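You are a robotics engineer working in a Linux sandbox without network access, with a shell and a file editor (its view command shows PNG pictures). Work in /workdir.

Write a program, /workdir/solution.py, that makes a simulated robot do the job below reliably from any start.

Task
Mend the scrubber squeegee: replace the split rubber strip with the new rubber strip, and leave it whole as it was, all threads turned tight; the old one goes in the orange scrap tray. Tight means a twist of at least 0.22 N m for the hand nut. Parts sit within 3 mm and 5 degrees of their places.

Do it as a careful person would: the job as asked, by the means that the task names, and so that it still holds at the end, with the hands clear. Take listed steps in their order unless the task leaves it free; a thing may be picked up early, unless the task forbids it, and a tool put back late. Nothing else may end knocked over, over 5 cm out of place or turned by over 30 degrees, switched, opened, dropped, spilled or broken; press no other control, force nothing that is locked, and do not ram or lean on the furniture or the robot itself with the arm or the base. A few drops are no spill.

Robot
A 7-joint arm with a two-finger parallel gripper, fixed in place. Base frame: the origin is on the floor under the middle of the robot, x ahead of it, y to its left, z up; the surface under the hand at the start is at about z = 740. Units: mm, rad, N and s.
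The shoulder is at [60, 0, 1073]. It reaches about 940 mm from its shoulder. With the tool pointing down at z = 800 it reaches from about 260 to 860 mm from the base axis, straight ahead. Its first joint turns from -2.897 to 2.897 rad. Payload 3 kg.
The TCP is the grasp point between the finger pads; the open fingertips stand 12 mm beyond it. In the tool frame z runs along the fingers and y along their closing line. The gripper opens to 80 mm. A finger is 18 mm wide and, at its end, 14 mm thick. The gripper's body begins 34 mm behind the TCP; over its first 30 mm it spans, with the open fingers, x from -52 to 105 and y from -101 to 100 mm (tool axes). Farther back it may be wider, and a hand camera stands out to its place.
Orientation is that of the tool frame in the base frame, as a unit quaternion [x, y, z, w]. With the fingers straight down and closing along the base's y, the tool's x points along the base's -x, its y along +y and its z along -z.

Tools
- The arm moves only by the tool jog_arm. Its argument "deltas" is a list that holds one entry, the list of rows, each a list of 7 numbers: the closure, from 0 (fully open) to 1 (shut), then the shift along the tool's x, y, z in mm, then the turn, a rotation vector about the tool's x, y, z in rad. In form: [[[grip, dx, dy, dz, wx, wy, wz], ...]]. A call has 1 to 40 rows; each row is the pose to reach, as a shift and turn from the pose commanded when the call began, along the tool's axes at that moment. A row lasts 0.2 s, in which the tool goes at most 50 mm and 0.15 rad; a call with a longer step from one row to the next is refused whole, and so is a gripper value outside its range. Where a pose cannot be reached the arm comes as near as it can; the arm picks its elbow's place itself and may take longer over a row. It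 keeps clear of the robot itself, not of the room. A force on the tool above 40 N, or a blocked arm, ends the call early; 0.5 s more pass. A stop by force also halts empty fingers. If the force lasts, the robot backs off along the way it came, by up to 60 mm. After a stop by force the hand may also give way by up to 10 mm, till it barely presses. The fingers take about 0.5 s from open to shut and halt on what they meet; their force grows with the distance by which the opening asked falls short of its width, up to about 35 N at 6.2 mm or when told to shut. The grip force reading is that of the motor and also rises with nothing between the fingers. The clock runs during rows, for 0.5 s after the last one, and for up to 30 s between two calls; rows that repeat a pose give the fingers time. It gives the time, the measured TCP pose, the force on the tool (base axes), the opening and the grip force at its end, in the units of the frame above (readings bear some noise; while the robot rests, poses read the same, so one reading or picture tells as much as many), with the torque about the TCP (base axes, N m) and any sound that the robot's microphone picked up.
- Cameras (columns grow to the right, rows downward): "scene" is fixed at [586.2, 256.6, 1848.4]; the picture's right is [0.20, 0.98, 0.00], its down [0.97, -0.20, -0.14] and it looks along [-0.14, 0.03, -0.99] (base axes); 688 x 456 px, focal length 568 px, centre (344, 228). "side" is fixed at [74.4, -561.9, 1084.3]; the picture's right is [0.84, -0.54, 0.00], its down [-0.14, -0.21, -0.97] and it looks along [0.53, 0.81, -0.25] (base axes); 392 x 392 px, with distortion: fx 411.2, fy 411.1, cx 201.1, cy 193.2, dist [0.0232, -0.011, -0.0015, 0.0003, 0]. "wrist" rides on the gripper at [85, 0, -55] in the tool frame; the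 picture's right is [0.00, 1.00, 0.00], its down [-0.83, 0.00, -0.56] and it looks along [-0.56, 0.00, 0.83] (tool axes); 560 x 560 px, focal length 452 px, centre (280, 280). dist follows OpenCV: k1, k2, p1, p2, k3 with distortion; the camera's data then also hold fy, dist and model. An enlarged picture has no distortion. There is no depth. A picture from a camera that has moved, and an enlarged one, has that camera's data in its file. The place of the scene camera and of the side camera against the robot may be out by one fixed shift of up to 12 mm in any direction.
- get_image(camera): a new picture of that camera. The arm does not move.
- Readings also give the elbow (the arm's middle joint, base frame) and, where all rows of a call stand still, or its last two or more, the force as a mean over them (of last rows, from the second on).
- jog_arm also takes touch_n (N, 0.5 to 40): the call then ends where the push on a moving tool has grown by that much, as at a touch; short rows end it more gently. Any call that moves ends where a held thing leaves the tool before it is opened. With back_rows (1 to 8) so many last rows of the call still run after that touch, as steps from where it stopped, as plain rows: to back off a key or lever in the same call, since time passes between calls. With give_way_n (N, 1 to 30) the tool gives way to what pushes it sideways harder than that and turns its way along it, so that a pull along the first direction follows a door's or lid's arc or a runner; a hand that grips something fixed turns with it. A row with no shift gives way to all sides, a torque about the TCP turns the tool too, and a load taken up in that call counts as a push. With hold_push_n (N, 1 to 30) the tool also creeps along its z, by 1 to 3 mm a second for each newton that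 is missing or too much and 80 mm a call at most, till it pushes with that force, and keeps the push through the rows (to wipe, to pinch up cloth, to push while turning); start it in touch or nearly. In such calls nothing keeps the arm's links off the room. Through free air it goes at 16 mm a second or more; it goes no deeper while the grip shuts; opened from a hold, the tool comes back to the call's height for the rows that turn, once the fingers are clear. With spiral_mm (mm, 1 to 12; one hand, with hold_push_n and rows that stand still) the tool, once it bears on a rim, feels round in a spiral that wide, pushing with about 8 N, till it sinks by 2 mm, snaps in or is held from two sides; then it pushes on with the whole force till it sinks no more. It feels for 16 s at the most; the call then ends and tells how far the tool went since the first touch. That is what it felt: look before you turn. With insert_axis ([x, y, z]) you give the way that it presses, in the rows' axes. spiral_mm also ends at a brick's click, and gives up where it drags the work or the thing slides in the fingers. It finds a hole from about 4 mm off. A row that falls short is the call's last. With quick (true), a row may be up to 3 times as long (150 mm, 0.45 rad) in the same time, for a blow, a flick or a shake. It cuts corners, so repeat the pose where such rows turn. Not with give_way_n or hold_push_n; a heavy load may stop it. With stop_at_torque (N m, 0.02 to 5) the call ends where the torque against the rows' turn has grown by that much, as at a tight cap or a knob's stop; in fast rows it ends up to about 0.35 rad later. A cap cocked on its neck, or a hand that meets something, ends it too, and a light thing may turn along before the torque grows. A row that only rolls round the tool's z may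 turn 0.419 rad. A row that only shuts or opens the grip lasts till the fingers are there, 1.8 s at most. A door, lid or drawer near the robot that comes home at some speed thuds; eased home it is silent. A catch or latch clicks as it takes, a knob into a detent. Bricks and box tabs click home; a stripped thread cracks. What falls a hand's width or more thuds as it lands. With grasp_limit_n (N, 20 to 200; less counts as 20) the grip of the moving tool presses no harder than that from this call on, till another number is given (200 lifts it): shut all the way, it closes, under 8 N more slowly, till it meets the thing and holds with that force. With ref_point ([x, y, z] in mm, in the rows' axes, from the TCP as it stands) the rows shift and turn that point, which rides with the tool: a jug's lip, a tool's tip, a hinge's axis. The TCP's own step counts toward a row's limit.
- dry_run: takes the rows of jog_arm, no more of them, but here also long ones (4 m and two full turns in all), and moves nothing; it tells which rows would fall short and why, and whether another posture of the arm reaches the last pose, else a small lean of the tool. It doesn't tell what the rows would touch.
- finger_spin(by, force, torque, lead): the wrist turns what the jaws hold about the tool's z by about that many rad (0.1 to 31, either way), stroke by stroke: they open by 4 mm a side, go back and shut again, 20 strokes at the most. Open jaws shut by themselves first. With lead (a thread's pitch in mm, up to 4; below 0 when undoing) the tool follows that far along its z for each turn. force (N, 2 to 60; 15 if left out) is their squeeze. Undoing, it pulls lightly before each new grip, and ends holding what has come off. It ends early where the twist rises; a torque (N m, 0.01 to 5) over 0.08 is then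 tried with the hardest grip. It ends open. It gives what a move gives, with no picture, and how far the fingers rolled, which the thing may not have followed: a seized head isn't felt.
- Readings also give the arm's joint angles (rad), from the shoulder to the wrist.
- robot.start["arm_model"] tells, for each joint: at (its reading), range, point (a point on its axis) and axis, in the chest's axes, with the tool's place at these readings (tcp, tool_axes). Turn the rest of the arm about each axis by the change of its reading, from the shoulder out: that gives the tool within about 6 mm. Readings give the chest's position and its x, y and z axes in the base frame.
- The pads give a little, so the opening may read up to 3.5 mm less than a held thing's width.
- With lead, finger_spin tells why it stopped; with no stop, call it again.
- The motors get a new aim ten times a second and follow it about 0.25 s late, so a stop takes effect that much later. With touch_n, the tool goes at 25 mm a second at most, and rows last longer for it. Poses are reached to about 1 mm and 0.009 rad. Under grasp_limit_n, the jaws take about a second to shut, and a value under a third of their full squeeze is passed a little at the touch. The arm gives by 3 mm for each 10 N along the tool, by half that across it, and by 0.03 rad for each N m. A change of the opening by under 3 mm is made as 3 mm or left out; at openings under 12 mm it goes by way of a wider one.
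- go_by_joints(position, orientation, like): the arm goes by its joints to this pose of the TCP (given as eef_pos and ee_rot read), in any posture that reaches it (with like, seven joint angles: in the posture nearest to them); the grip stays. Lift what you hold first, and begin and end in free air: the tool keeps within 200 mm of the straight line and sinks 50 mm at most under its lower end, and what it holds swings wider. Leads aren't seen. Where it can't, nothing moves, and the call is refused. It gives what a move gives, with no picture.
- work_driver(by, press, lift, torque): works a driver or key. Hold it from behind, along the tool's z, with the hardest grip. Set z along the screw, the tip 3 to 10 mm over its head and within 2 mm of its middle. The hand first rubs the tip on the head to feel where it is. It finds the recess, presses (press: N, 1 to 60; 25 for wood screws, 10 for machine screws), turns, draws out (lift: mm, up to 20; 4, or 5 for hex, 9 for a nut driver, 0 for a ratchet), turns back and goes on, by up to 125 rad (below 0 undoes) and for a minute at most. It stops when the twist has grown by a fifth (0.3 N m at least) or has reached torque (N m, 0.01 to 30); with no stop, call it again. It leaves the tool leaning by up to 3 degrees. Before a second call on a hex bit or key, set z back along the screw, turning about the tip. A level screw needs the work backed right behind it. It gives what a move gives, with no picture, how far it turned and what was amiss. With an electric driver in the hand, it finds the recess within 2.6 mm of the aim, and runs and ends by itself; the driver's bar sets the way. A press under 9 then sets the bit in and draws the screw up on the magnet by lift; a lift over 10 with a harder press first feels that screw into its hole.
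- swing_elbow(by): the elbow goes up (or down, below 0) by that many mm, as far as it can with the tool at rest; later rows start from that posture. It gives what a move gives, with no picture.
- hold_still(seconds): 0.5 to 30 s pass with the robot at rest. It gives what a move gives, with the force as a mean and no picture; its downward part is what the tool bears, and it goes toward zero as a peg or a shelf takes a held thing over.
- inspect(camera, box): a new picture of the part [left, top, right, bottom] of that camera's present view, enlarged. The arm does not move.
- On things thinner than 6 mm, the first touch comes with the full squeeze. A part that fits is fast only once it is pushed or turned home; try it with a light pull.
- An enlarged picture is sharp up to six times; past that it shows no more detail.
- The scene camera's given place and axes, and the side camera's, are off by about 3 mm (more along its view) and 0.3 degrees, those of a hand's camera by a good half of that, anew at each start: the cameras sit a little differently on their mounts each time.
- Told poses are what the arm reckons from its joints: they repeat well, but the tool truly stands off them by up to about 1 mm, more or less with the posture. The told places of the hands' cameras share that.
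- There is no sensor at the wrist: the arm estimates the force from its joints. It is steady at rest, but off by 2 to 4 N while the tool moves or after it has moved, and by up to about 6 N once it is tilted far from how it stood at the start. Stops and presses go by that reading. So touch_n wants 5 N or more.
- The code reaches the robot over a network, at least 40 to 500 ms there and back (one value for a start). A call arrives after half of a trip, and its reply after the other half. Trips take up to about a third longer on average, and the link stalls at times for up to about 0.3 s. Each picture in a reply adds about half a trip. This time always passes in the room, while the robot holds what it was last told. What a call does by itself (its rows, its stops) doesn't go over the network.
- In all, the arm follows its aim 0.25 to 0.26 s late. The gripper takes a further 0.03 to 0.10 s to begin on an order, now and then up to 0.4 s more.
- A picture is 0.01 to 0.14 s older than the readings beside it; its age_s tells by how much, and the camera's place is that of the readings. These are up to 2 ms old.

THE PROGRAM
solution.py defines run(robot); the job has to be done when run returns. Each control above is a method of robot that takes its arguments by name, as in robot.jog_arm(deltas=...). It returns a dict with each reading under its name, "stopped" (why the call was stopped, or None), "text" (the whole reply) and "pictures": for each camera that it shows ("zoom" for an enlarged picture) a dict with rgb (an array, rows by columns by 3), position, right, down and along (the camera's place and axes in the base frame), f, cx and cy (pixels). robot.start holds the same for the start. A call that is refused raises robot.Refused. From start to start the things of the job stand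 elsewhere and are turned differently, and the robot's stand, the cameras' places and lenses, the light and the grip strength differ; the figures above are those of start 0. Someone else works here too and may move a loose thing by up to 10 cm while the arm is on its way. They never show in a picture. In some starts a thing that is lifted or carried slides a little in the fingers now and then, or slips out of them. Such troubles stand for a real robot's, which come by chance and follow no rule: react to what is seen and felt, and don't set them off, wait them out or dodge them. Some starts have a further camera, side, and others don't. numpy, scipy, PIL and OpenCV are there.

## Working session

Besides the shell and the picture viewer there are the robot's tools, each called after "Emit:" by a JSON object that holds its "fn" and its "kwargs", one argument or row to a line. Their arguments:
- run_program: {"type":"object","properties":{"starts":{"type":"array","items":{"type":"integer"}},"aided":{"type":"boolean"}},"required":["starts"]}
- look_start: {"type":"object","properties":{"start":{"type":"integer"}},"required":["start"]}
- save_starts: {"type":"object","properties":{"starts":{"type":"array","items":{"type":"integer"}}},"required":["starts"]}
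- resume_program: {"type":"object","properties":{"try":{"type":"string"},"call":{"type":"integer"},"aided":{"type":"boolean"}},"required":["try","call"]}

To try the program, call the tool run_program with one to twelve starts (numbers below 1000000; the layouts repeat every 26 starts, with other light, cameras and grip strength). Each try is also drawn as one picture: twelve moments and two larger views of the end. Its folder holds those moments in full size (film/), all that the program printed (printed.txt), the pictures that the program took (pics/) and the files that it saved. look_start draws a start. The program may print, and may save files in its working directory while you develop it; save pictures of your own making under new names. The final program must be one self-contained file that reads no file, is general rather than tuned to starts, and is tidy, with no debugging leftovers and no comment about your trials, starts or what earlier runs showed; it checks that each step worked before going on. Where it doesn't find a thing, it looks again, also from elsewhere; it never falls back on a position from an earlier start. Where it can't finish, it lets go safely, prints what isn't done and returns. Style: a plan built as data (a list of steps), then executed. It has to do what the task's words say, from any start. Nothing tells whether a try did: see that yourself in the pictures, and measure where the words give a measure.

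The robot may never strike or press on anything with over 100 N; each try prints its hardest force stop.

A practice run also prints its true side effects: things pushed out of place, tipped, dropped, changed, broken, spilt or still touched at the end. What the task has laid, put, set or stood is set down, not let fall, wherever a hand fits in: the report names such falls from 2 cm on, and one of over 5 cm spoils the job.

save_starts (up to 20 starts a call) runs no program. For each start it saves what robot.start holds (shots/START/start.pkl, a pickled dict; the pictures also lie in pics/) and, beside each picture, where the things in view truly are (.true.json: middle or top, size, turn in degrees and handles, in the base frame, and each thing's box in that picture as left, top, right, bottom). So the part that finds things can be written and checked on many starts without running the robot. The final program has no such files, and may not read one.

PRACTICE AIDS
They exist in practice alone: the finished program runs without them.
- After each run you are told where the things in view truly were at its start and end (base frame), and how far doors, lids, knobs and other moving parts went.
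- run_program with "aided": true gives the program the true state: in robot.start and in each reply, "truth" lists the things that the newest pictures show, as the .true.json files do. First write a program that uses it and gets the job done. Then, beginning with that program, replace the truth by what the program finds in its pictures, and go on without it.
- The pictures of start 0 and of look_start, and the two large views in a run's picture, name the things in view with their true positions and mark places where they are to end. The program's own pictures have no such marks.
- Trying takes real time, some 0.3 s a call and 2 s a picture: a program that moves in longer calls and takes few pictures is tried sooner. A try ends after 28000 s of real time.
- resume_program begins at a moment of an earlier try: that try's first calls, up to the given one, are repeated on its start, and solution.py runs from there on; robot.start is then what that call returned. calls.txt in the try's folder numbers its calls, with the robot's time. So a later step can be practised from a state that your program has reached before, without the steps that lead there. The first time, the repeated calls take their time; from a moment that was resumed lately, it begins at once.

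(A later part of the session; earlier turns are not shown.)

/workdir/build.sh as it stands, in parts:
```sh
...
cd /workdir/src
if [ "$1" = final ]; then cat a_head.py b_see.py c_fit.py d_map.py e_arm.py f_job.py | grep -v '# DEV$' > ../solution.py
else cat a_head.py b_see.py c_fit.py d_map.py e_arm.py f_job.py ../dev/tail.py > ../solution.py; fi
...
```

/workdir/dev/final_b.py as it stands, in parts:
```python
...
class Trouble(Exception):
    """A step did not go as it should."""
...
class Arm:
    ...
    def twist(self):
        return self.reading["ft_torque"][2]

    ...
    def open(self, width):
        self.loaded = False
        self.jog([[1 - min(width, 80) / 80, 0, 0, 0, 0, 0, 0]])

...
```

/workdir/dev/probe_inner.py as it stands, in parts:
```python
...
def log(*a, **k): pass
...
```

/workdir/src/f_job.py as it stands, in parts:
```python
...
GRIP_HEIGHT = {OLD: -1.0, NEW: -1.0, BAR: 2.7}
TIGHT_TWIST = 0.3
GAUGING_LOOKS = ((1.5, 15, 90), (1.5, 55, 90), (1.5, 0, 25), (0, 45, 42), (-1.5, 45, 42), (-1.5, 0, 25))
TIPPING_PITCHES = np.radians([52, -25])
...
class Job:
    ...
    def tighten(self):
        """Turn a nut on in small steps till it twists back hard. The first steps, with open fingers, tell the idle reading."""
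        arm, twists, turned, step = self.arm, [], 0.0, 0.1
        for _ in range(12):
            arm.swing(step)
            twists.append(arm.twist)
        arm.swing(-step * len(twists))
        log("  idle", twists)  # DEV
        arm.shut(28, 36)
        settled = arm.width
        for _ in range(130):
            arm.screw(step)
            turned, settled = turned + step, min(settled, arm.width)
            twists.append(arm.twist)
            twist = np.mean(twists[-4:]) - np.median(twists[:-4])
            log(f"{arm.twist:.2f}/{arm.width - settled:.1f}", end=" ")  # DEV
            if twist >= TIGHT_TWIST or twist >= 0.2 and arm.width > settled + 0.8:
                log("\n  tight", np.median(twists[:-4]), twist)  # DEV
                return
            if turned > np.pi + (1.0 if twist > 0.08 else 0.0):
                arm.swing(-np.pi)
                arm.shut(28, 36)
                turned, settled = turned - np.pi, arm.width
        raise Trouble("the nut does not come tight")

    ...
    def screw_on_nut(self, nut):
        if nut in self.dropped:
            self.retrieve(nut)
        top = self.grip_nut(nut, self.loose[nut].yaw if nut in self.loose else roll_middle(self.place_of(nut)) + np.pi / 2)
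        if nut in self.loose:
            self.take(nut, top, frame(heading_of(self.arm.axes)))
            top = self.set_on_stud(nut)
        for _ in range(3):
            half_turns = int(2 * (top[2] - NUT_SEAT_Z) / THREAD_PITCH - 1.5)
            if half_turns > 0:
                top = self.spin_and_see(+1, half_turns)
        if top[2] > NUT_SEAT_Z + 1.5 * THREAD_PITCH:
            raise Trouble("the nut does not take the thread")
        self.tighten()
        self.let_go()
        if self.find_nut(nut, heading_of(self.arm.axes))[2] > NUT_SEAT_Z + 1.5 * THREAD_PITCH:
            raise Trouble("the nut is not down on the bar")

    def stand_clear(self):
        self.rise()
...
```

Emit:
{"fn": "run_program", "kwargs": {
  "starts": [700,701,702,703,704,705,706,707,708,709,710,711]
}}

```text
start 700: the program ran to its end; ended at 996 s after 607 calls; force stops 1, the hardest at 40 N; side effects: none; picture: runs/102_start700/film.png
truly, at the start (base frame, mm): scrubber squeegee middle [698.0, -166.0, 771.0], turned -145.0 degrees; new rubber strip middle [943.0, 24.0, 756.0], turned 125.0 degrees; clamp bar middle [689.0, -155.0, 786.0], turned -145.0 degrees; hand nut middle [771.0, -97.0, 799.0], turned -145.0 degrees; hand nut middle [608.0, -213.0, 799.0], turned -145.0 degrees; split rubber strip middle [685.0, -149.0, 778.0], turned -145.0 degrees; orange scrap tray top [415.0, -392.0, 744.0], turned -129.0 degrees; scrap tray middle [415.0, -392.0, 755.0], turned -129.0 degrees
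truly, at the end (base frame, mm): scrubber squeegee middle [698.0, -165.0, 771.0], turned -147.0 degrees; new rubber strip middle [687.0, -148.0, 778.0], turned -147.0 degrees; clamp bar middle [691.0, -154.0, 786.0], turned -147.0 degrees; hand nut middle [774.0, -99.0, 799.0], turned -160.0 degrees; hand nut middle [606.0, -208.0, 799.0], turned 5.0 degrees; split rubber strip middle [417.0, -391.0, 746.0], turned 142.0 degrees; orange scrap tray top [415.0, -392.0, 744.0], turned -129.0 degrees; scrap tray middle [415.0, -392.0, 755.0], turned -129.0 degrees
The squeegee is mended.

start 701: the program ran to its end; ended at 1011 s after 575 calls; force stops 1, the hardest at 40 N; side effects: none; picture: runs/102_start701/film.png
truly, at the start (base frame, mm): scrubber squeegee middle [210.0, 487.0, 771.0], turned -52.0 degrees; new rubber strip middle [-12.0, 819.0, 756.0], turned -144.0 degrees; clamp bar middle [199.0, 479.0, 786.0], turned -52.0 degrees; hand nut middle [137.0, 557.0, 799.0], turned -52.0 degrees; hand nut middle [261.0, 400.0, 799.0], turned -52.0 degrees; split rubber strip middle [193.0, 474.0, 778.0], turned -52.0 degrees; orange scrap tray top [496.0, 343.0, 744.0], turned -48.0 degrees
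truly, at the end (base frame, mm): scrubber squeegee middle [213.0, 482.0, 771.0], turned -52.0 degrees; new rubber strip middle [196.0, 469.0, 778.0], turned -51.0 degrees; clamp bar middle [201.0, 474.0, 786.0], turned -51.0 degrees; hand nut middle [140.0, 553.0, 799.0], turned -64.0 degrees; hand nut middle [263.0, 395.0, 799.0], turned -83.0 degrees; split rubber strip middle [497.0, 345.0, 746.0], turned -137.0 degrees; orange scrap tray top [496.0, 343.0, 744.0], turned -48.0 degrees
The squeegee is mended.

start 702: the program ran to its end; ended at 1107 s after 585 calls; force stops 0; side effects: none; picture: runs/102_start702/film.png
truly, at the start (base frame, mm): scrubber squeegee middle [533.0, 234.0, 771.0], turned -86.0 degrees; new rubber strip middle [486.0, 626.0, 756.0], turned -177.0 degrees; clamp bar middle [519.0, 233.0, 786.0], turned -86.0 degrees; hand nut middle [512.0, 332.0, 799.0], turned -86.0 degrees; hand nut middle [526.0, 133.0, 799.0], turned -86.0 degrees; split rubber strip middle [511.0, 232.0, 778.0], turned -86.0 degrees; orange scrap tray top [524.0, -58.0, 744.0], turned -96.0 degrees; scrap tray middle [524.0, -58.0, 755.0], turned -96.0 degrees
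truly, at the end (base frame, mm): scrubber squeegee middle [533.0, 233.0, 771.0], turned -87.0 degrees; new rubber strip middle [512.0, 232.0, 778.0], turned -87.0 degrees; clamp bar middle [519.0, 232.0, 786.0], turned -87.0 degrees; hand nut middle [514.0, 332.0, 799.0], turned 98.0 degrees; hand nut middle [524.0, 132.0, 799.0], turned 82.0 degrees; split rubber strip middle [526.0, -58.0, 746.0], turned 174.0 degrees; orange scrap tray top [524.0, -58.0, 744.0], turned -96.0 degrees
The squeegee is mended.

start 703: the program ran to its end; ended at 1044 s after 582 calls; force stops 0; side effects: none; picture: runs/102_start703/film.png
truly, at the start (base frame, mm): scrubber squeegee middle [461.0, -295.0, 771.0], turned -132.0 degrees; new rubber strip middle [658.0, -55.0, 756.0], turned 138.0 degrees; clamp bar middle [451.0, -286.0, 786.0], turned -132.0 degrees; hand nut middle [518.0, -211.0, 799.0], turned -132.0 degrees; hand nut middle [384.0, -360.0, 799.0], turned -132.0 degrees; split rubber strip middle [445.0, -281.0, 778.0], turned -132.0 degrees; orange scrap tray top [237.0, -491.0, 744.0], turned -136.0 degrees; scrap tray middle [237.0, -491.0, 755.0], turned -136.0 degrees
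truly, at the end (base frame, mm): scrubber squeegee middle [462.0, -296.0, 771.0], turned -132.0 degrees; new rubber strip middle [446.0, -281.0, 778.0], turned -132.0 degrees; clamp bar middle [451.0, -287.0, 786.0], turned -132.0 degrees; hand nut middle [518.0, -212.0, 799.0], turned -171.0 degrees; hand nut middle [384.0, -361.0, 799.0], turned 31.0 degrees; split rubber strip middle [237.0, -491.0, 746.0], turned 134.0 degrees; orange scrap tray top [237.0, -491.0, 744.0], turned -136.0 degrees; scrap tray middle [237.0, -491.0, 755.0], turned -136.0 degrees
The squeegee is mended.

start 704: the program ran to its end; ended at 999 s after 543 calls; force stops 0; side effects: none; picture: runs/102_start704/film.png
truly, at the start (base frame, mm): scrubber squeegee middle [568.0, 281.0, 771.0], turned -105.0 degrees; new rubber strip middle [588.0, 509.0, 756.0], turned 164.0 degrees; clamp bar middle [555.0, 285.0, 786.0], turned -105.0 degrees; hand nut middle [580.0, 381.0, 799.0], turned -105.0 degrees; hand nut middle [529.0, 188.0, 799.0], turned -105.0 degrees; split rubber strip middle [547.0, 286.0, 778.0], turned -105.0 degrees; orange scrap tray top [470.0, -54.0, 744.0], turned -106.0 degrees; scrap tray middle [470.0, -54.0, 755.0], turned -106.0 degrees; squeegee leaflet middle [779.0, 195.0, 873.0], turned -90.0 degrees
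truly, at the end (base frame, mm): scrubber squeegee middle [567.0, 276.0, 771.0], turned -105.0 degrees; new rubber strip middle [545.0, 282.0, 778.0], turned -105.0 degrees; clamp bar middle [554.0, 281.0, 786.0], turned -105.0 degrees; hand nut middle [579.0, 376.0, 799.0], turned 73.0 degrees; hand nut middle [527.0, 183.0, 799.0], turned -119.0 degrees; split rubber strip middle [471.0, -54.0, 746.0], turned 164.0 degrees; orange scrap tray top [470.0, -54.0, 744.0], turned -106.0 degrees; scrap tray middle [470.0, -54.0, 755.0], turned -106.0 degrees
The squeegee is mended.

start 705: the program ran to its end; ended at 1060 s after 596 calls; force stops 0; side effects: none; picture: runs/102_start705/film.png
truly, at the start (base frame, mm): scrubber squeegee middle [219.0, 702.0, 771.0], turned -34.0 degrees; new rubber strip middle [3.0, 806.0, 756.0], turned -123.0 degrees; clamp bar middle [212.0, 690.0, 786.0], turned -34.0 degrees; hand nut middle [128.0, 746.0, 799.0], turned -34.0 degrees; hand nut middle [295.0, 635.0, 799.0], turned -34.0 degrees; split rubber strip middle [207.0, 684.0, 778.0], turned -34.0 degrees; orange scrap tray top [456.0, 509.0, 744.0], turned -38.0 degrees
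truly, at the end (base frame, mm): scrubber squeegee middle [214.0, 705.0, 771.0], turned -35.0 degrees; new rubber strip middle [202.0, 688.0, 778.0], turned -35.0 degrees; clamp bar middle [207.0, 694.0, 786.0], turned -35.0 degrees; hand nut middle [124.0, 751.0, 799.0], turned 114.0 degrees; hand nut middle [289.0, 637.0, 799.0], turned -71.0 degrees; split rubber strip middle [454.0, 511.0, 746.0], turned -128.0 degrees; orange scrap tray top [457.0, 510.0, 744.0], turned -38.0 degrees
The squeegee is mended.

start 706: the program ran to its end; ended at 1174 s after 686 calls; force stops 1, the hardest at 40 N; side effects: none; picture: runs/102_start706/film.png
truly, at the start (base frame, mm): scrubber squeegee middle [465.0, 328.0, 771.0], turned -106.0 degrees; new rubber strip middle [462.0, 553.0, 756.0], turned 162.0 degrees; clamp bar middle [452.0, 332.0, 786.0], turned -106.0 degrees; hand nut middle [479.0, 428.0, 799.0], turned -106.0 degrees; hand nut middle [425.0, 236.0, 799.0], turned -106.0 degrees; split rubber strip middle [445.0, 334.0, 778.0], turned -106.0 degrees; orange scrap tray top [556.0, -94.0, 744.0], turned -75.0 degrees; strip rest middle [462.0, 553.0, 747.0], turned 162.0 degrees
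truly, at the end (base frame, mm): scrubber squeegee middle [465.0, 331.0, 771.0], turned -106.0 degrees; new rubber strip middle [445.0, 337.0, 778.0], turned -106.0 degrees; clamp bar middle [452.0, 335.0, 786.0], turned -106.0 degrees; hand nut middle [479.0, 431.0, 799.0], turned 29.0 degrees; hand nut middle [424.0, 239.0, 799.0], turned 68.0 degrees; split rubber strip middle [555.0, -92.0, 746.0], turned -165.0 degrees; orange scrap tray top [556.0, -94.0, 744.0], turned -75.0 degrees
put the split strip in the scrap tray: the part slipped out of the fingers
put the split strip in the scrap tray: the fingers shut to 38.4 mm, which is not the part's width
The squeegee is mended.

start 707: the program ran to its end; ended at 948 s after 575 calls; force stops 1, the hardest at 40 N; side effects: none; picture: runs/102_start707/film.png
truly, at the start (base frame, mm): scrubber squeegee middle [163.0, 515.0, 771.0], turned -58.0 degrees; new rubber strip middle [-11.0, 771.0, 756.0], turned -148.0 degrees; clamp bar middle [151.0, 507.0, 786.0], turned -58.0 degrees; hand nut middle [99.0, 593.0, 799.0], turned -58.0 degrees; hand nut middle [204.0, 422.0, 799.0], turned -58.0 degrees; split rubber strip middle [145.0, 504.0, 778.0], turned -58.0 degrees; orange scrap tray top [425.0, 305.0, 744.0], turned -46.0 degrees; scrap tray middle [425.0, 305.0, 755.0], turned -46.0 degrees; squeegee leaflet middle [352.0, 670.0, 873.0], turned -48.0 degrees
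truly, at the end (base frame, mm): scrubber squeegee middle [166.0, 518.0, 771.0], turned -60.0 degrees; new rubber strip middle [147.0, 507.0, 778.0], turned -60.0 degrees; clamp bar middle [154.0, 511.0, 786.0], turned -60.0 degrees; hand nut middle [103.0, 598.0, 799.0], turned 114.0 degrees; hand nut middle [204.0, 425.0, 799.0], turned -81.0 degrees; split rubber strip middle [425.0, 306.0, 746.0], turned -137.0 degrees; orange scrap tray top [425.0, 305.0, 744.0], turned -46.0 degrees; scrap tray middle [425.0, 305.0, 755.0], turned -46.0 degrees
The squeegee is mended.

start 708: the program ran to its end; ended at 1155 s after 582 calls; force stops 0; side effects: none; picture: runs/102_start708/film.png
truly, at the start (base frame, mm): scrubber squeegee middle [246.0, 571.0, 771.0], turned -50.0 degrees; new rubber strip middle [35.0, 799.0, 756.0], turned -140.0 degrees; clamp bar middle [235.0, 562.0, 786.0], turned -50.0 degrees; hand nut middle [171.0, 638.0, 799.0], turned -50.0 degrees; hand nut middle [300.0, 485.0, 799.0], turned -50.0 degrees; split rubber strip middle [230.0, 557.0, 778.0], turned -50.0 degrees; orange scrap tray top [561.0, 382.0, 744.0], turned -45.0 degrees; scrap tray middle [561.0, 382.0, 755.0], turned -45.0 degrees
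truly, at the end (base frame, mm): scrubber squeegee middle [246.0, 565.0, 771.0], turned -51.0 degrees; new rubber strip middle [230.0, 552.0, 778.0], turned -51.0 degrees; clamp bar middle [235.0, 555.0, 786.0], turned -51.0 degrees; hand nut middle [172.0, 634.0, 799.0], turned 114.0 degrees; hand nut middle [298.0, 478.0, 799.0], turned 103.0 degrees; split rubber strip middle [562.0, 382.0, 746.0], turned -135.0 degrees; orange scrap tray top [561.0, 382.0, 744.0], turned -45.0 degrees
The squeegee is mended.

start 709: the program ran to its end; ended at 998 s after 595 calls; force stops 0; side effects: none; picture: runs/102_start709/film.png
truly, at the start (base frame, mm): scrubber squeegee middle [277.0, 671.0, 771.0], turned -33.0 degrees; new rubber strip middle [9.0, 828.0, 756.0], turned -123.0 degrees; clamp bar middle [269.0, 659.0, 786.0], turned -33.0 degrees; hand nut middle [186.0, 714.0, 799.0], turned -33.0 degrees; hand nut middle [353.0, 605.0, 799.0], turned -33.0 degrees; split rubber strip middle [265.0, 653.0, 778.0], turned -33.0 degrees; orange scrap tray top [519.0, 409.0, 744.0], turned -47.0 degrees
truly, at the end (base frame, mm): scrubber squeegee middle [277.0, 673.0, 771.0], turned -34.0 degrees; new rubber strip middle [266.0, 655.0, 778.0], turned -33.0 degrees; clamp bar middle [270.0, 661.0, 786.0], turned -34.0 degrees; hand nut middle [187.0, 717.0, 799.0], turned -61.0 degrees; hand nut middle [353.0, 606.0, 799.0], turned -38.0 degrees; split rubber strip middle [518.0, 411.0, 746.0], turned -137.0 degrees; orange scrap tray top [519.0, 409.0, 744.0], turned -47.0 degrees; scrap tray middle [519.0, 409.0, 755.0], turned -47.0 degrees
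take off the clamp bar: the part slipped out of the fingers
The squeegee is mended.

start 710: the program ran to its end; ended at 911 s after 579 calls; force stops 2, the hardest at 40 N; side effects: none; picture: runs/102_start710/film.png
truly, at the start (base frame, mm): scrubber squeegee middle [366.0, -167.0, 771.0], turned -138.0 degrees; new rubber strip middle [685.0, 70.0, 756.0], turned 136.0 degrees; clamp bar middle [356.0, -157.0, 786.0], turned -138.0 degrees; hand nut middle [430.0, -90.0, 799.0], turned -138.0 degrees; hand nut middle [282.0, -225.0, 799.0], turned -138.0 degrees; split rubber strip middle [351.0, -152.0, 778.0], turned -138.0 degrees; orange scrap tray top [234.0, -413.0, 744.0], turned -128.0 degrees; scrap tray middle [234.0, -413.0, 755.0], turned -128.0 degrees
truly, at the end (base frame, mm): scrubber squeegee middle [367.0, -164.0, 771.0], turned -139.0 degrees; new rubber strip middle [352.0, -148.0, 778.0], turned -139.0 degrees; clamp bar middle [357.0, -153.0, 786.0], turned -139.0 degrees; hand nut middle [433.0, -87.0, 799.0], turned 21.0 degrees; hand nut middle [283.0, -220.0, 799.0], turned 39.0 degrees; split rubber strip middle [237.0, -411.0, 746.0], turned 143.0 degrees; orange scrap tray top [234.0, -414.0, 744.0], turned -128.0 degrees; scrap tray middle [234.0, -414.0, 755.0], turned -128.0 degrees
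The squeegee is mended.

start 711: the program ran to its end; ended at 1015 s after 595 calls; force stops 0; side effects: none; picture: runs/102_start711/film.png
truly, at the start (base frame, mm): scrubber squeegee middle [500.0, 264.0, 771.0], turned -96.0 degrees; new rubber strip middle [520.0, 574.0, 756.0], turned 174.0 degrees; clamp bar middle [486.0, 266.0, 786.0], turned -96.0 degrees; hand nut middle [497.0, 365.0, 799.0], turned -96.0 degrees; hand nut middle [476.0, 166.0, 799.0], turned -96.0 degrees; split rubber strip middle [479.0, 267.0, 778.0], turned -96.0 degrees; orange scrap tray top [511.0, -114.0, 744.0], turned -92.0 degrees; scrap tray middle [511.0, -114.0, 755.0], turned -92.0 degrees; squeegee leaflet middle [747.0, 226.0, 873.0], turned -90.0 degrees
truly, at the end (base frame, mm): scrubber squeegee middle [494.0, 265.0, 771.0], turned -97.0 degrees; new rubber strip middle [472.0, 268.0, 778.0], turned -97.0 degrees; clamp bar middle [480.0, 266.0, 786.0], turned -97.0 degrees; hand nut middle [493.0, 366.0, 799.0], turned -106.0 degrees; hand nut middle [467.0, 167.0, 799.0], turned -168.0 degrees; split rubber strip middle [512.0, -113.0, 746.0], turned 178.0 degrees; orange scrap tray top [510.0, -116.0, 744.0], turned -92.0 degrees
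screw the first hand nut on tight: the nut is not where it should be
The squeegee is mended.
```

View /workdir/runs/102_start706/film.png

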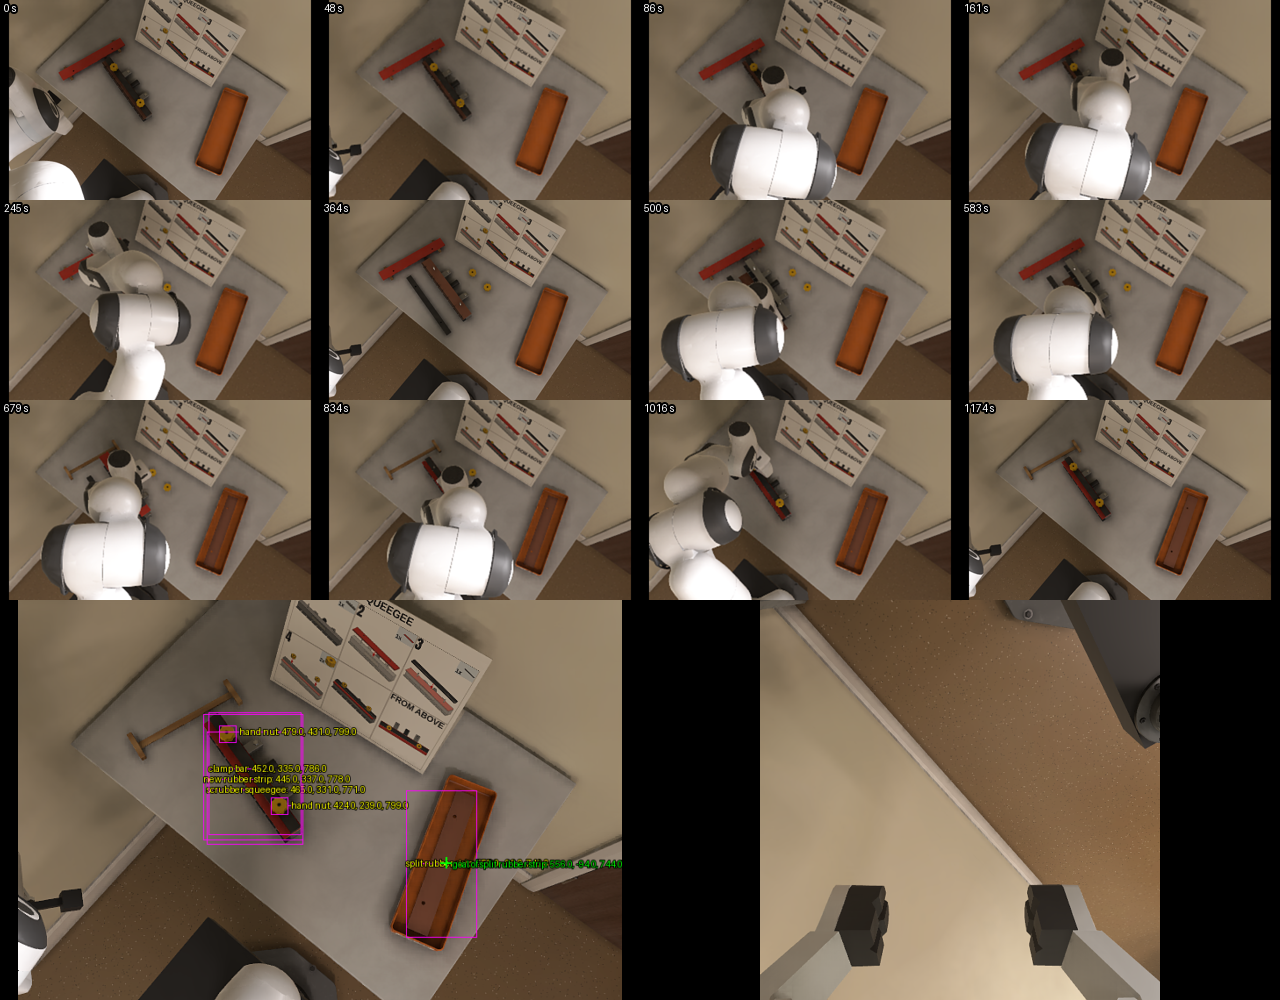

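View /workdir/runs/102_start711/film.png

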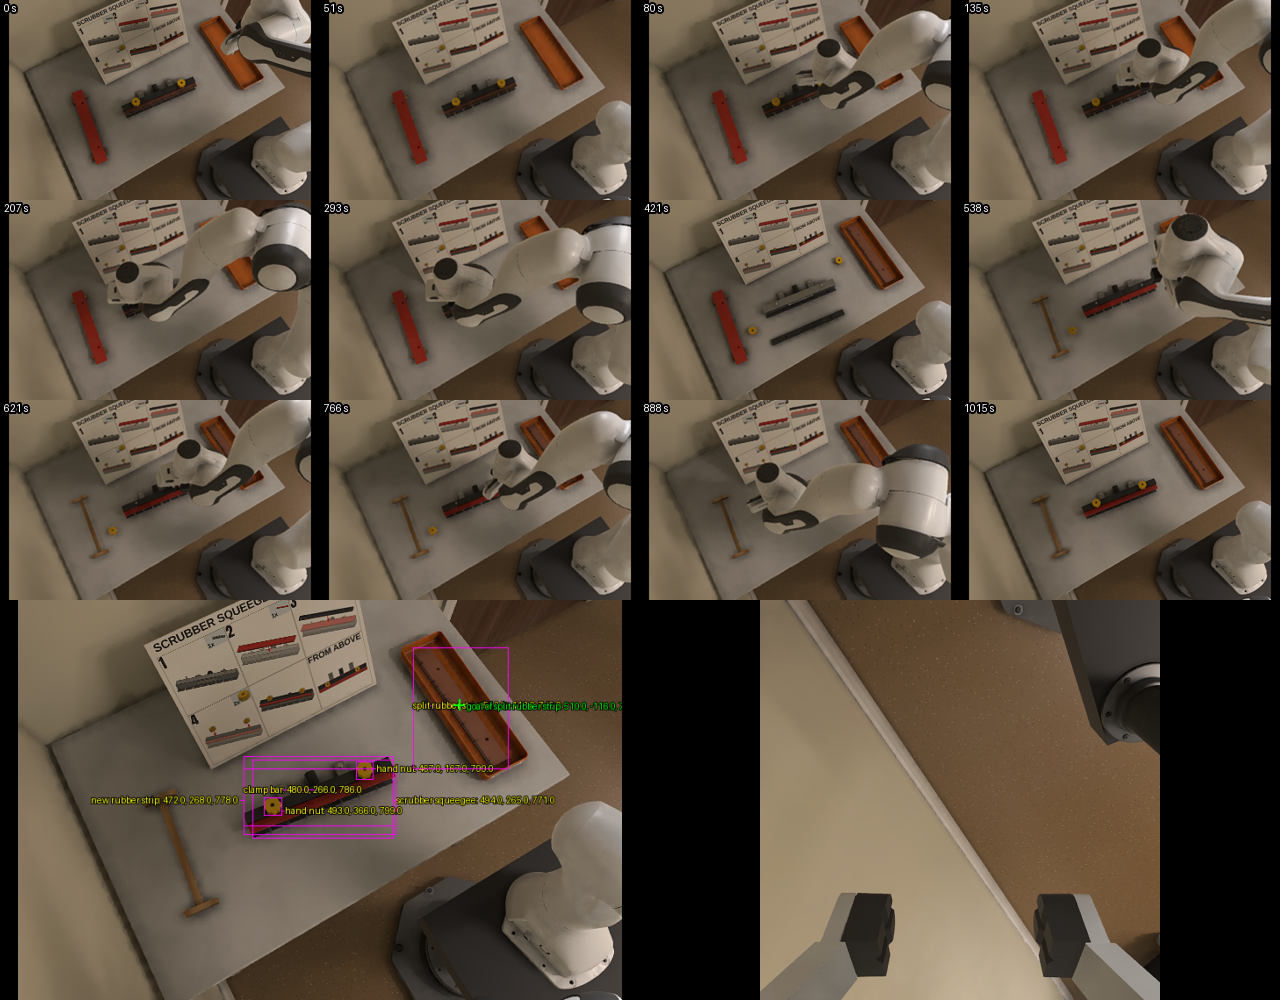

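```bash
cd /workdir; ls runs/102_start711; head -c 1500 runs/102_start711/calls.txt; echo; tail -n 30 runs/102_start711/calls.txt | cut -c1-220; df -h /workdir | tail -1
```

```text
calls.txt
film
film.png
pics
printed.txt
solution.py
1 3.9 s go_by_joints
2 4.1 s get_image
3 9.9 s go_by_joints
4 12.0 s jog_arm
5 12.2 s get_image
6 13.9 s jog_arm
7 14.1 s get_image
8 15.9 s jog_arm
9 16.0 s get_image
10 20.3 s jog_arm
11 20.4 s get_image
12 24.6 s jog_arm
13 24.8 s get_image
14 26.6 s jog_arm
15 26.8 s get_image
16 29.2 s jog_arm
17 29.3 s get_image
18 31.1 s jog_arm
19 31.2 s get_image
20 33.0 s jog_arm
21 33.2 s get_image
22 37.4 s jog_arm
23 37.6 s get_image
24 41.8 s jog_arm
25 41.9 s get_image
26 43.7 s jog_arm
27 43.9 s get_image
28 45.8 s jog_arm
29 48.6 s go_by_joints
30 51.3 s go_by_joints
31 51.5 s get_image
32 53.0 s go_by_joints
33 53.2 s get_image
34 57.2 s go_by_joints
35 59.5 s jog_arm
36 59.6 s get_image
37 61.5 s jog_arm
38 61.7 s get_image
39 63.0 s jog_arm
40 64.5 s jog_arm
41 67.7 s jog_arm
42 68.8 s jog_arm
43 71.3 s jog_arm
44 74.1 s jog_arm
45 77.0 s jog_arm
46 80.0 s jog_arm
47 82.8 s jog_arm
48 85.7 s jog_arm
49 88.6 s jog_arm
50 91.5 s jog_arm
51 94.3 s jog_arm
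52 97.6 s jog_arm
53 100.5 s jog_arm
54 103.4 s jog_arm
55 106.2 s jog_arm
56 109.5 s jog_arm
57 112.4 s jog_arm
58 115.2 s jog_arm
59 118.1 s jog_arm
60 121.0 s jog_arm
61 123.8 s jog_arm
62 124.0 s get_image
63 127.4 s jog_arm
64 127.6 s get_image
65 129.2 s jog_arm
66 130.5 s jog_arm
67 132.0 s jog_arm
68 134.8 s jog_arm
69 137.7 s jog_arm
70 140.6 s jog_arm
71 143.5 s jog_arm
72 146.3 s jog_arm
73 149.2 s jog_arm
74 152.1 s jog_arm
75 152.2 s get_image
76 156.2 s jog_arm
77 156.4 s get_image
78 161.7 s jog_arm
79 165.6 s
566 978.1 s jog_arm
567 979.2 s jog_arm
568 980.3 s jog_arm
569 981.3 s jog_arm
570 982.4 s jog_arm
571 983.5 s jog_arm
572 984.6 s jog_arm
573 985.6 s jog_arm
574 986.7 s jog_arm
575 987.8 s jog_arm
576 988.9 s jog_arm
577 989.9 s jog_arm
578 993.2 s jog_arm
579 994.3 s jog_arm
580 995.3 s jog_arm
581 996.4 s jog_arm
582 997.5 s jog_arm
583 998.6 s jog_arm
584 999.6 s jog_arm
585 1000.7 s jog_arm
586 1002.0 s jog_arm
587 1004.1 s jog_arm
588 1005.7 s jog_arm
589 1005.9 s get_image
590 1007.8 s jog_arm
591 1008.0 s get_image
592 1009.8 s jog_arm
593 1012.2 s go_by_joints
594 1014.9 s go_by_joints
595 1015.0 s get_image
/dev/vda        252G   15G   67G  19% /
```

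```bash
cd /workdir && python - <<'E'
import glob,re,numpy as np
vals=[]
for f in sorted(glob.glob('runs/*/log.txt')):
    run=int(f.split('/')[1].split('_')[0])
    if run<60: continue
    L=open(f).read().split('\n')
    for i,l in enumerate(L):
        if l.strip().startswith('tight'):
            p=l.split()
            try: vals.append((float(p[2]),float(p[1]),f,L[i-1][-90:]))
            except Exception as e: print(l)
vals.sort()
print(len(vals), np.percentile([v[0] for v in vals],[0,5,25,50,75,100]))
for v in vals[:14]: print(v)
E
```

```text
219 [0.3   0.309 0.33  0.35  0.39  0.49 ]
(0.3, -0.12, 'runs/080_start429/log.txt', '0.0 -0.08/0.0 -0.11/0.0 -0.08/0.0 0.05/0.0 -0.03/0.0 0.04/0.0 0.38/0.0 0.33/0.0 [435 p80] ')
(0.3, -0.06, 'runs/061_start11/log.txt', '/0.0 -0.18/0.0 -0.07/0.0 -0.02/0.0 0.14/0.0 0.03/0.0 0.29/0.0 0.30/0.0 0.35/0.0 [567 p98] ')
(0.3, -0.05, 'runs/101_start2114/log.txt', '1/0.0 0.00/0.0 0.02/0.0 0.07/0.0 -0.05/0.0 0.11/0.0 0.21/0.0 0.20/0.0 0.48/0.0 [623 p108] ')
(0.3, -0.04, 'runs/082_start437/log.txt', '/0.0 -0.02/0.0 -0.21/0.0 0.05/0.0 -0.01/0.0 0.20/0.0 0.29/0.0 0.31/0.0 0.24/0.0 [427 p79] ')
(0.3, -0.04, 'runs/101_start2010/log.txt', '.08/0.0 0.14/0.0 0.02/0.0 0.10/0.0 0.19/0.0 0.07/0.0 0.25/0.0 0.32/0.0 0.40/0.0 [545 p96] ')
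(0.3, 0.0, 'runs/064_start216/log.txt', '1/0.0 0.05/0.0 0.00/0.0 -0.05/0.0 0.12/0.0 0.04/0.0 0.36/0.0 0.43/0.0 0.37/0.0 [555 p102] ')
(0.3, 0.01, 'runs/062_start0/log.txt', '0.46/0.0 [559 p103] ')
(0.3, 0.01, 'runs/080_start435/log.txt', '.00/0.0 0.09/0.0 0.05/0.0 0.06/0.0 0.23/0.0 0.20/0.0 0.32/0.0 0.28/0.0 0.46/0.0 [601 p97] ')
(0.3, 0.04, 'runs/079_start423/log.txt', '.03/0.0 -0.11/0.0 0.06/0.0 0.08/0.0 0.09/0.0 0.18/0.0 0.19/0.0 0.47/0.0 0.55/0.0 [588 p9] ')
(0.3, 0.09, 'runs/060_start21/log.txt', '0.27/0.0 0.27/0.0 0.51/0.0 0.51/0.0 [536 p85] ')
(0.3, 0.2, 'runs/061_start20/log.txt', '0.52/0.0 0.52/0.0 0.59/0.0 [627 p106] ')
(0.31, -0.1, 'runs/078_start414/log.txt', '0.0 -0.20/0.0 -0.18/0.0 0.00/0.0 -0.04/0.4 -0.08/0.4 0.07/0.4 0.42/0.4 0.44/0.4 [442 p81] ')
(0.31, -0.05, 'runs/082_start441/log.txt', '1/0.0 -0.14/0.0 0.03/0.0 0.09/0.0 -0.10/0.0 0.09/0.0 0.25/0.0 0.35/0.0 0.34/0.0 [569 p93] ')
(0.31, -0.04, 'runs/082_start443/log.txt', '3/0.0 -0.04/0.0 0.03/0.0 -0.03/0.0 0.13/0.0 0.22/0.0 0.24/0.0 0.19/0.0 0.44/0.0 [559 p91] ')
```

```bash
cd /workdir/src && PYTHONPATH=../dev python - <<'E'
s=open('f_job.py').read()
def rep(a,b):
    global s
    assert s.count(a)==1,(a,s.count(a))
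    s=s.replace(a,b)
rep("TIGHT_TWIST = 0.3\n","TIGHT_TWIST, TWIST_MARGIN = 0.22, 0.08\n")
rep('''        """Turn a nut on in small steps till it twists back hard. The first steps, with open fingers, tell the idle reading."""
''','''        """Turn a nut on in small steps till it is tight; tell its twist. First steps, with open fingers, tell the idle reading."""
''' if 0 else '''        """Turn a nut on in small steps till it is tight, and tell its twist over the reading with open fingers."""
''')
rep('''            if twist >= TIGHT_TWIST or twist >= 0.2 and arm.width > settled + 0.8:
''','''            slipping = arm.width > settled + 0.8
            if twist >= TIGHT_TWIST + (0.0 if slipping else TWIST_MARGIN):
''')
i=s.index("            slipping = arm.width"); j=s.index("                return\n",i)
s=s[:j]+"                return twist\n"+s[j+len("                return\n"):]
rep('''        self.tighten()
''','''        twist = self.tighten()
''')
rep('''            raise Trouble("the nut is not down on the bar")
''','''            raise Trouble("the nut is not down on the bar")
        print(f"The {nut.name} is tight at {twist:.2f} N m.")
''')
open('f_job.py','w').write(s)
E
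cd .. && ./build.sh final && diff dev/final_b.py solution.py; python dev/unused.py solution.py; cp solution.py dev/final_c.py
```

```text
1736 ../solution.py
828c828
< TIGHT_TWIST = 0.3
---
> TIGHT_TWIST, TWIST_MARGIN = 0.22, 0.08
1572c1572
<         """Turn a nut on in small steps till it twists back hard. The first steps, with open fingers, tell the idle reading."""
---
>         """Turn a nut on in small steps till it is tight, and tell its twist over the reading with open fingers."""
1585,1586c1585,1587
<             if twist >= TIGHT_TWIST or twist >= 0.2 and arm.width > settled + 0.8:
<                 return
---
>             slipping = arm.width > settled + 0.8
>             if twist >= TIGHT_TWIST + (0.0 if slipping else TWIST_MARGIN):
>                 return twist
1686c1687
<         self.tighten()
---
>         twist = self.tighten()
1689a1691
>         print(f"The {nut.name} is tight at {twist:.2f} N m.")
max line 130 over 130: 0 over 120: 44
['log(']
```

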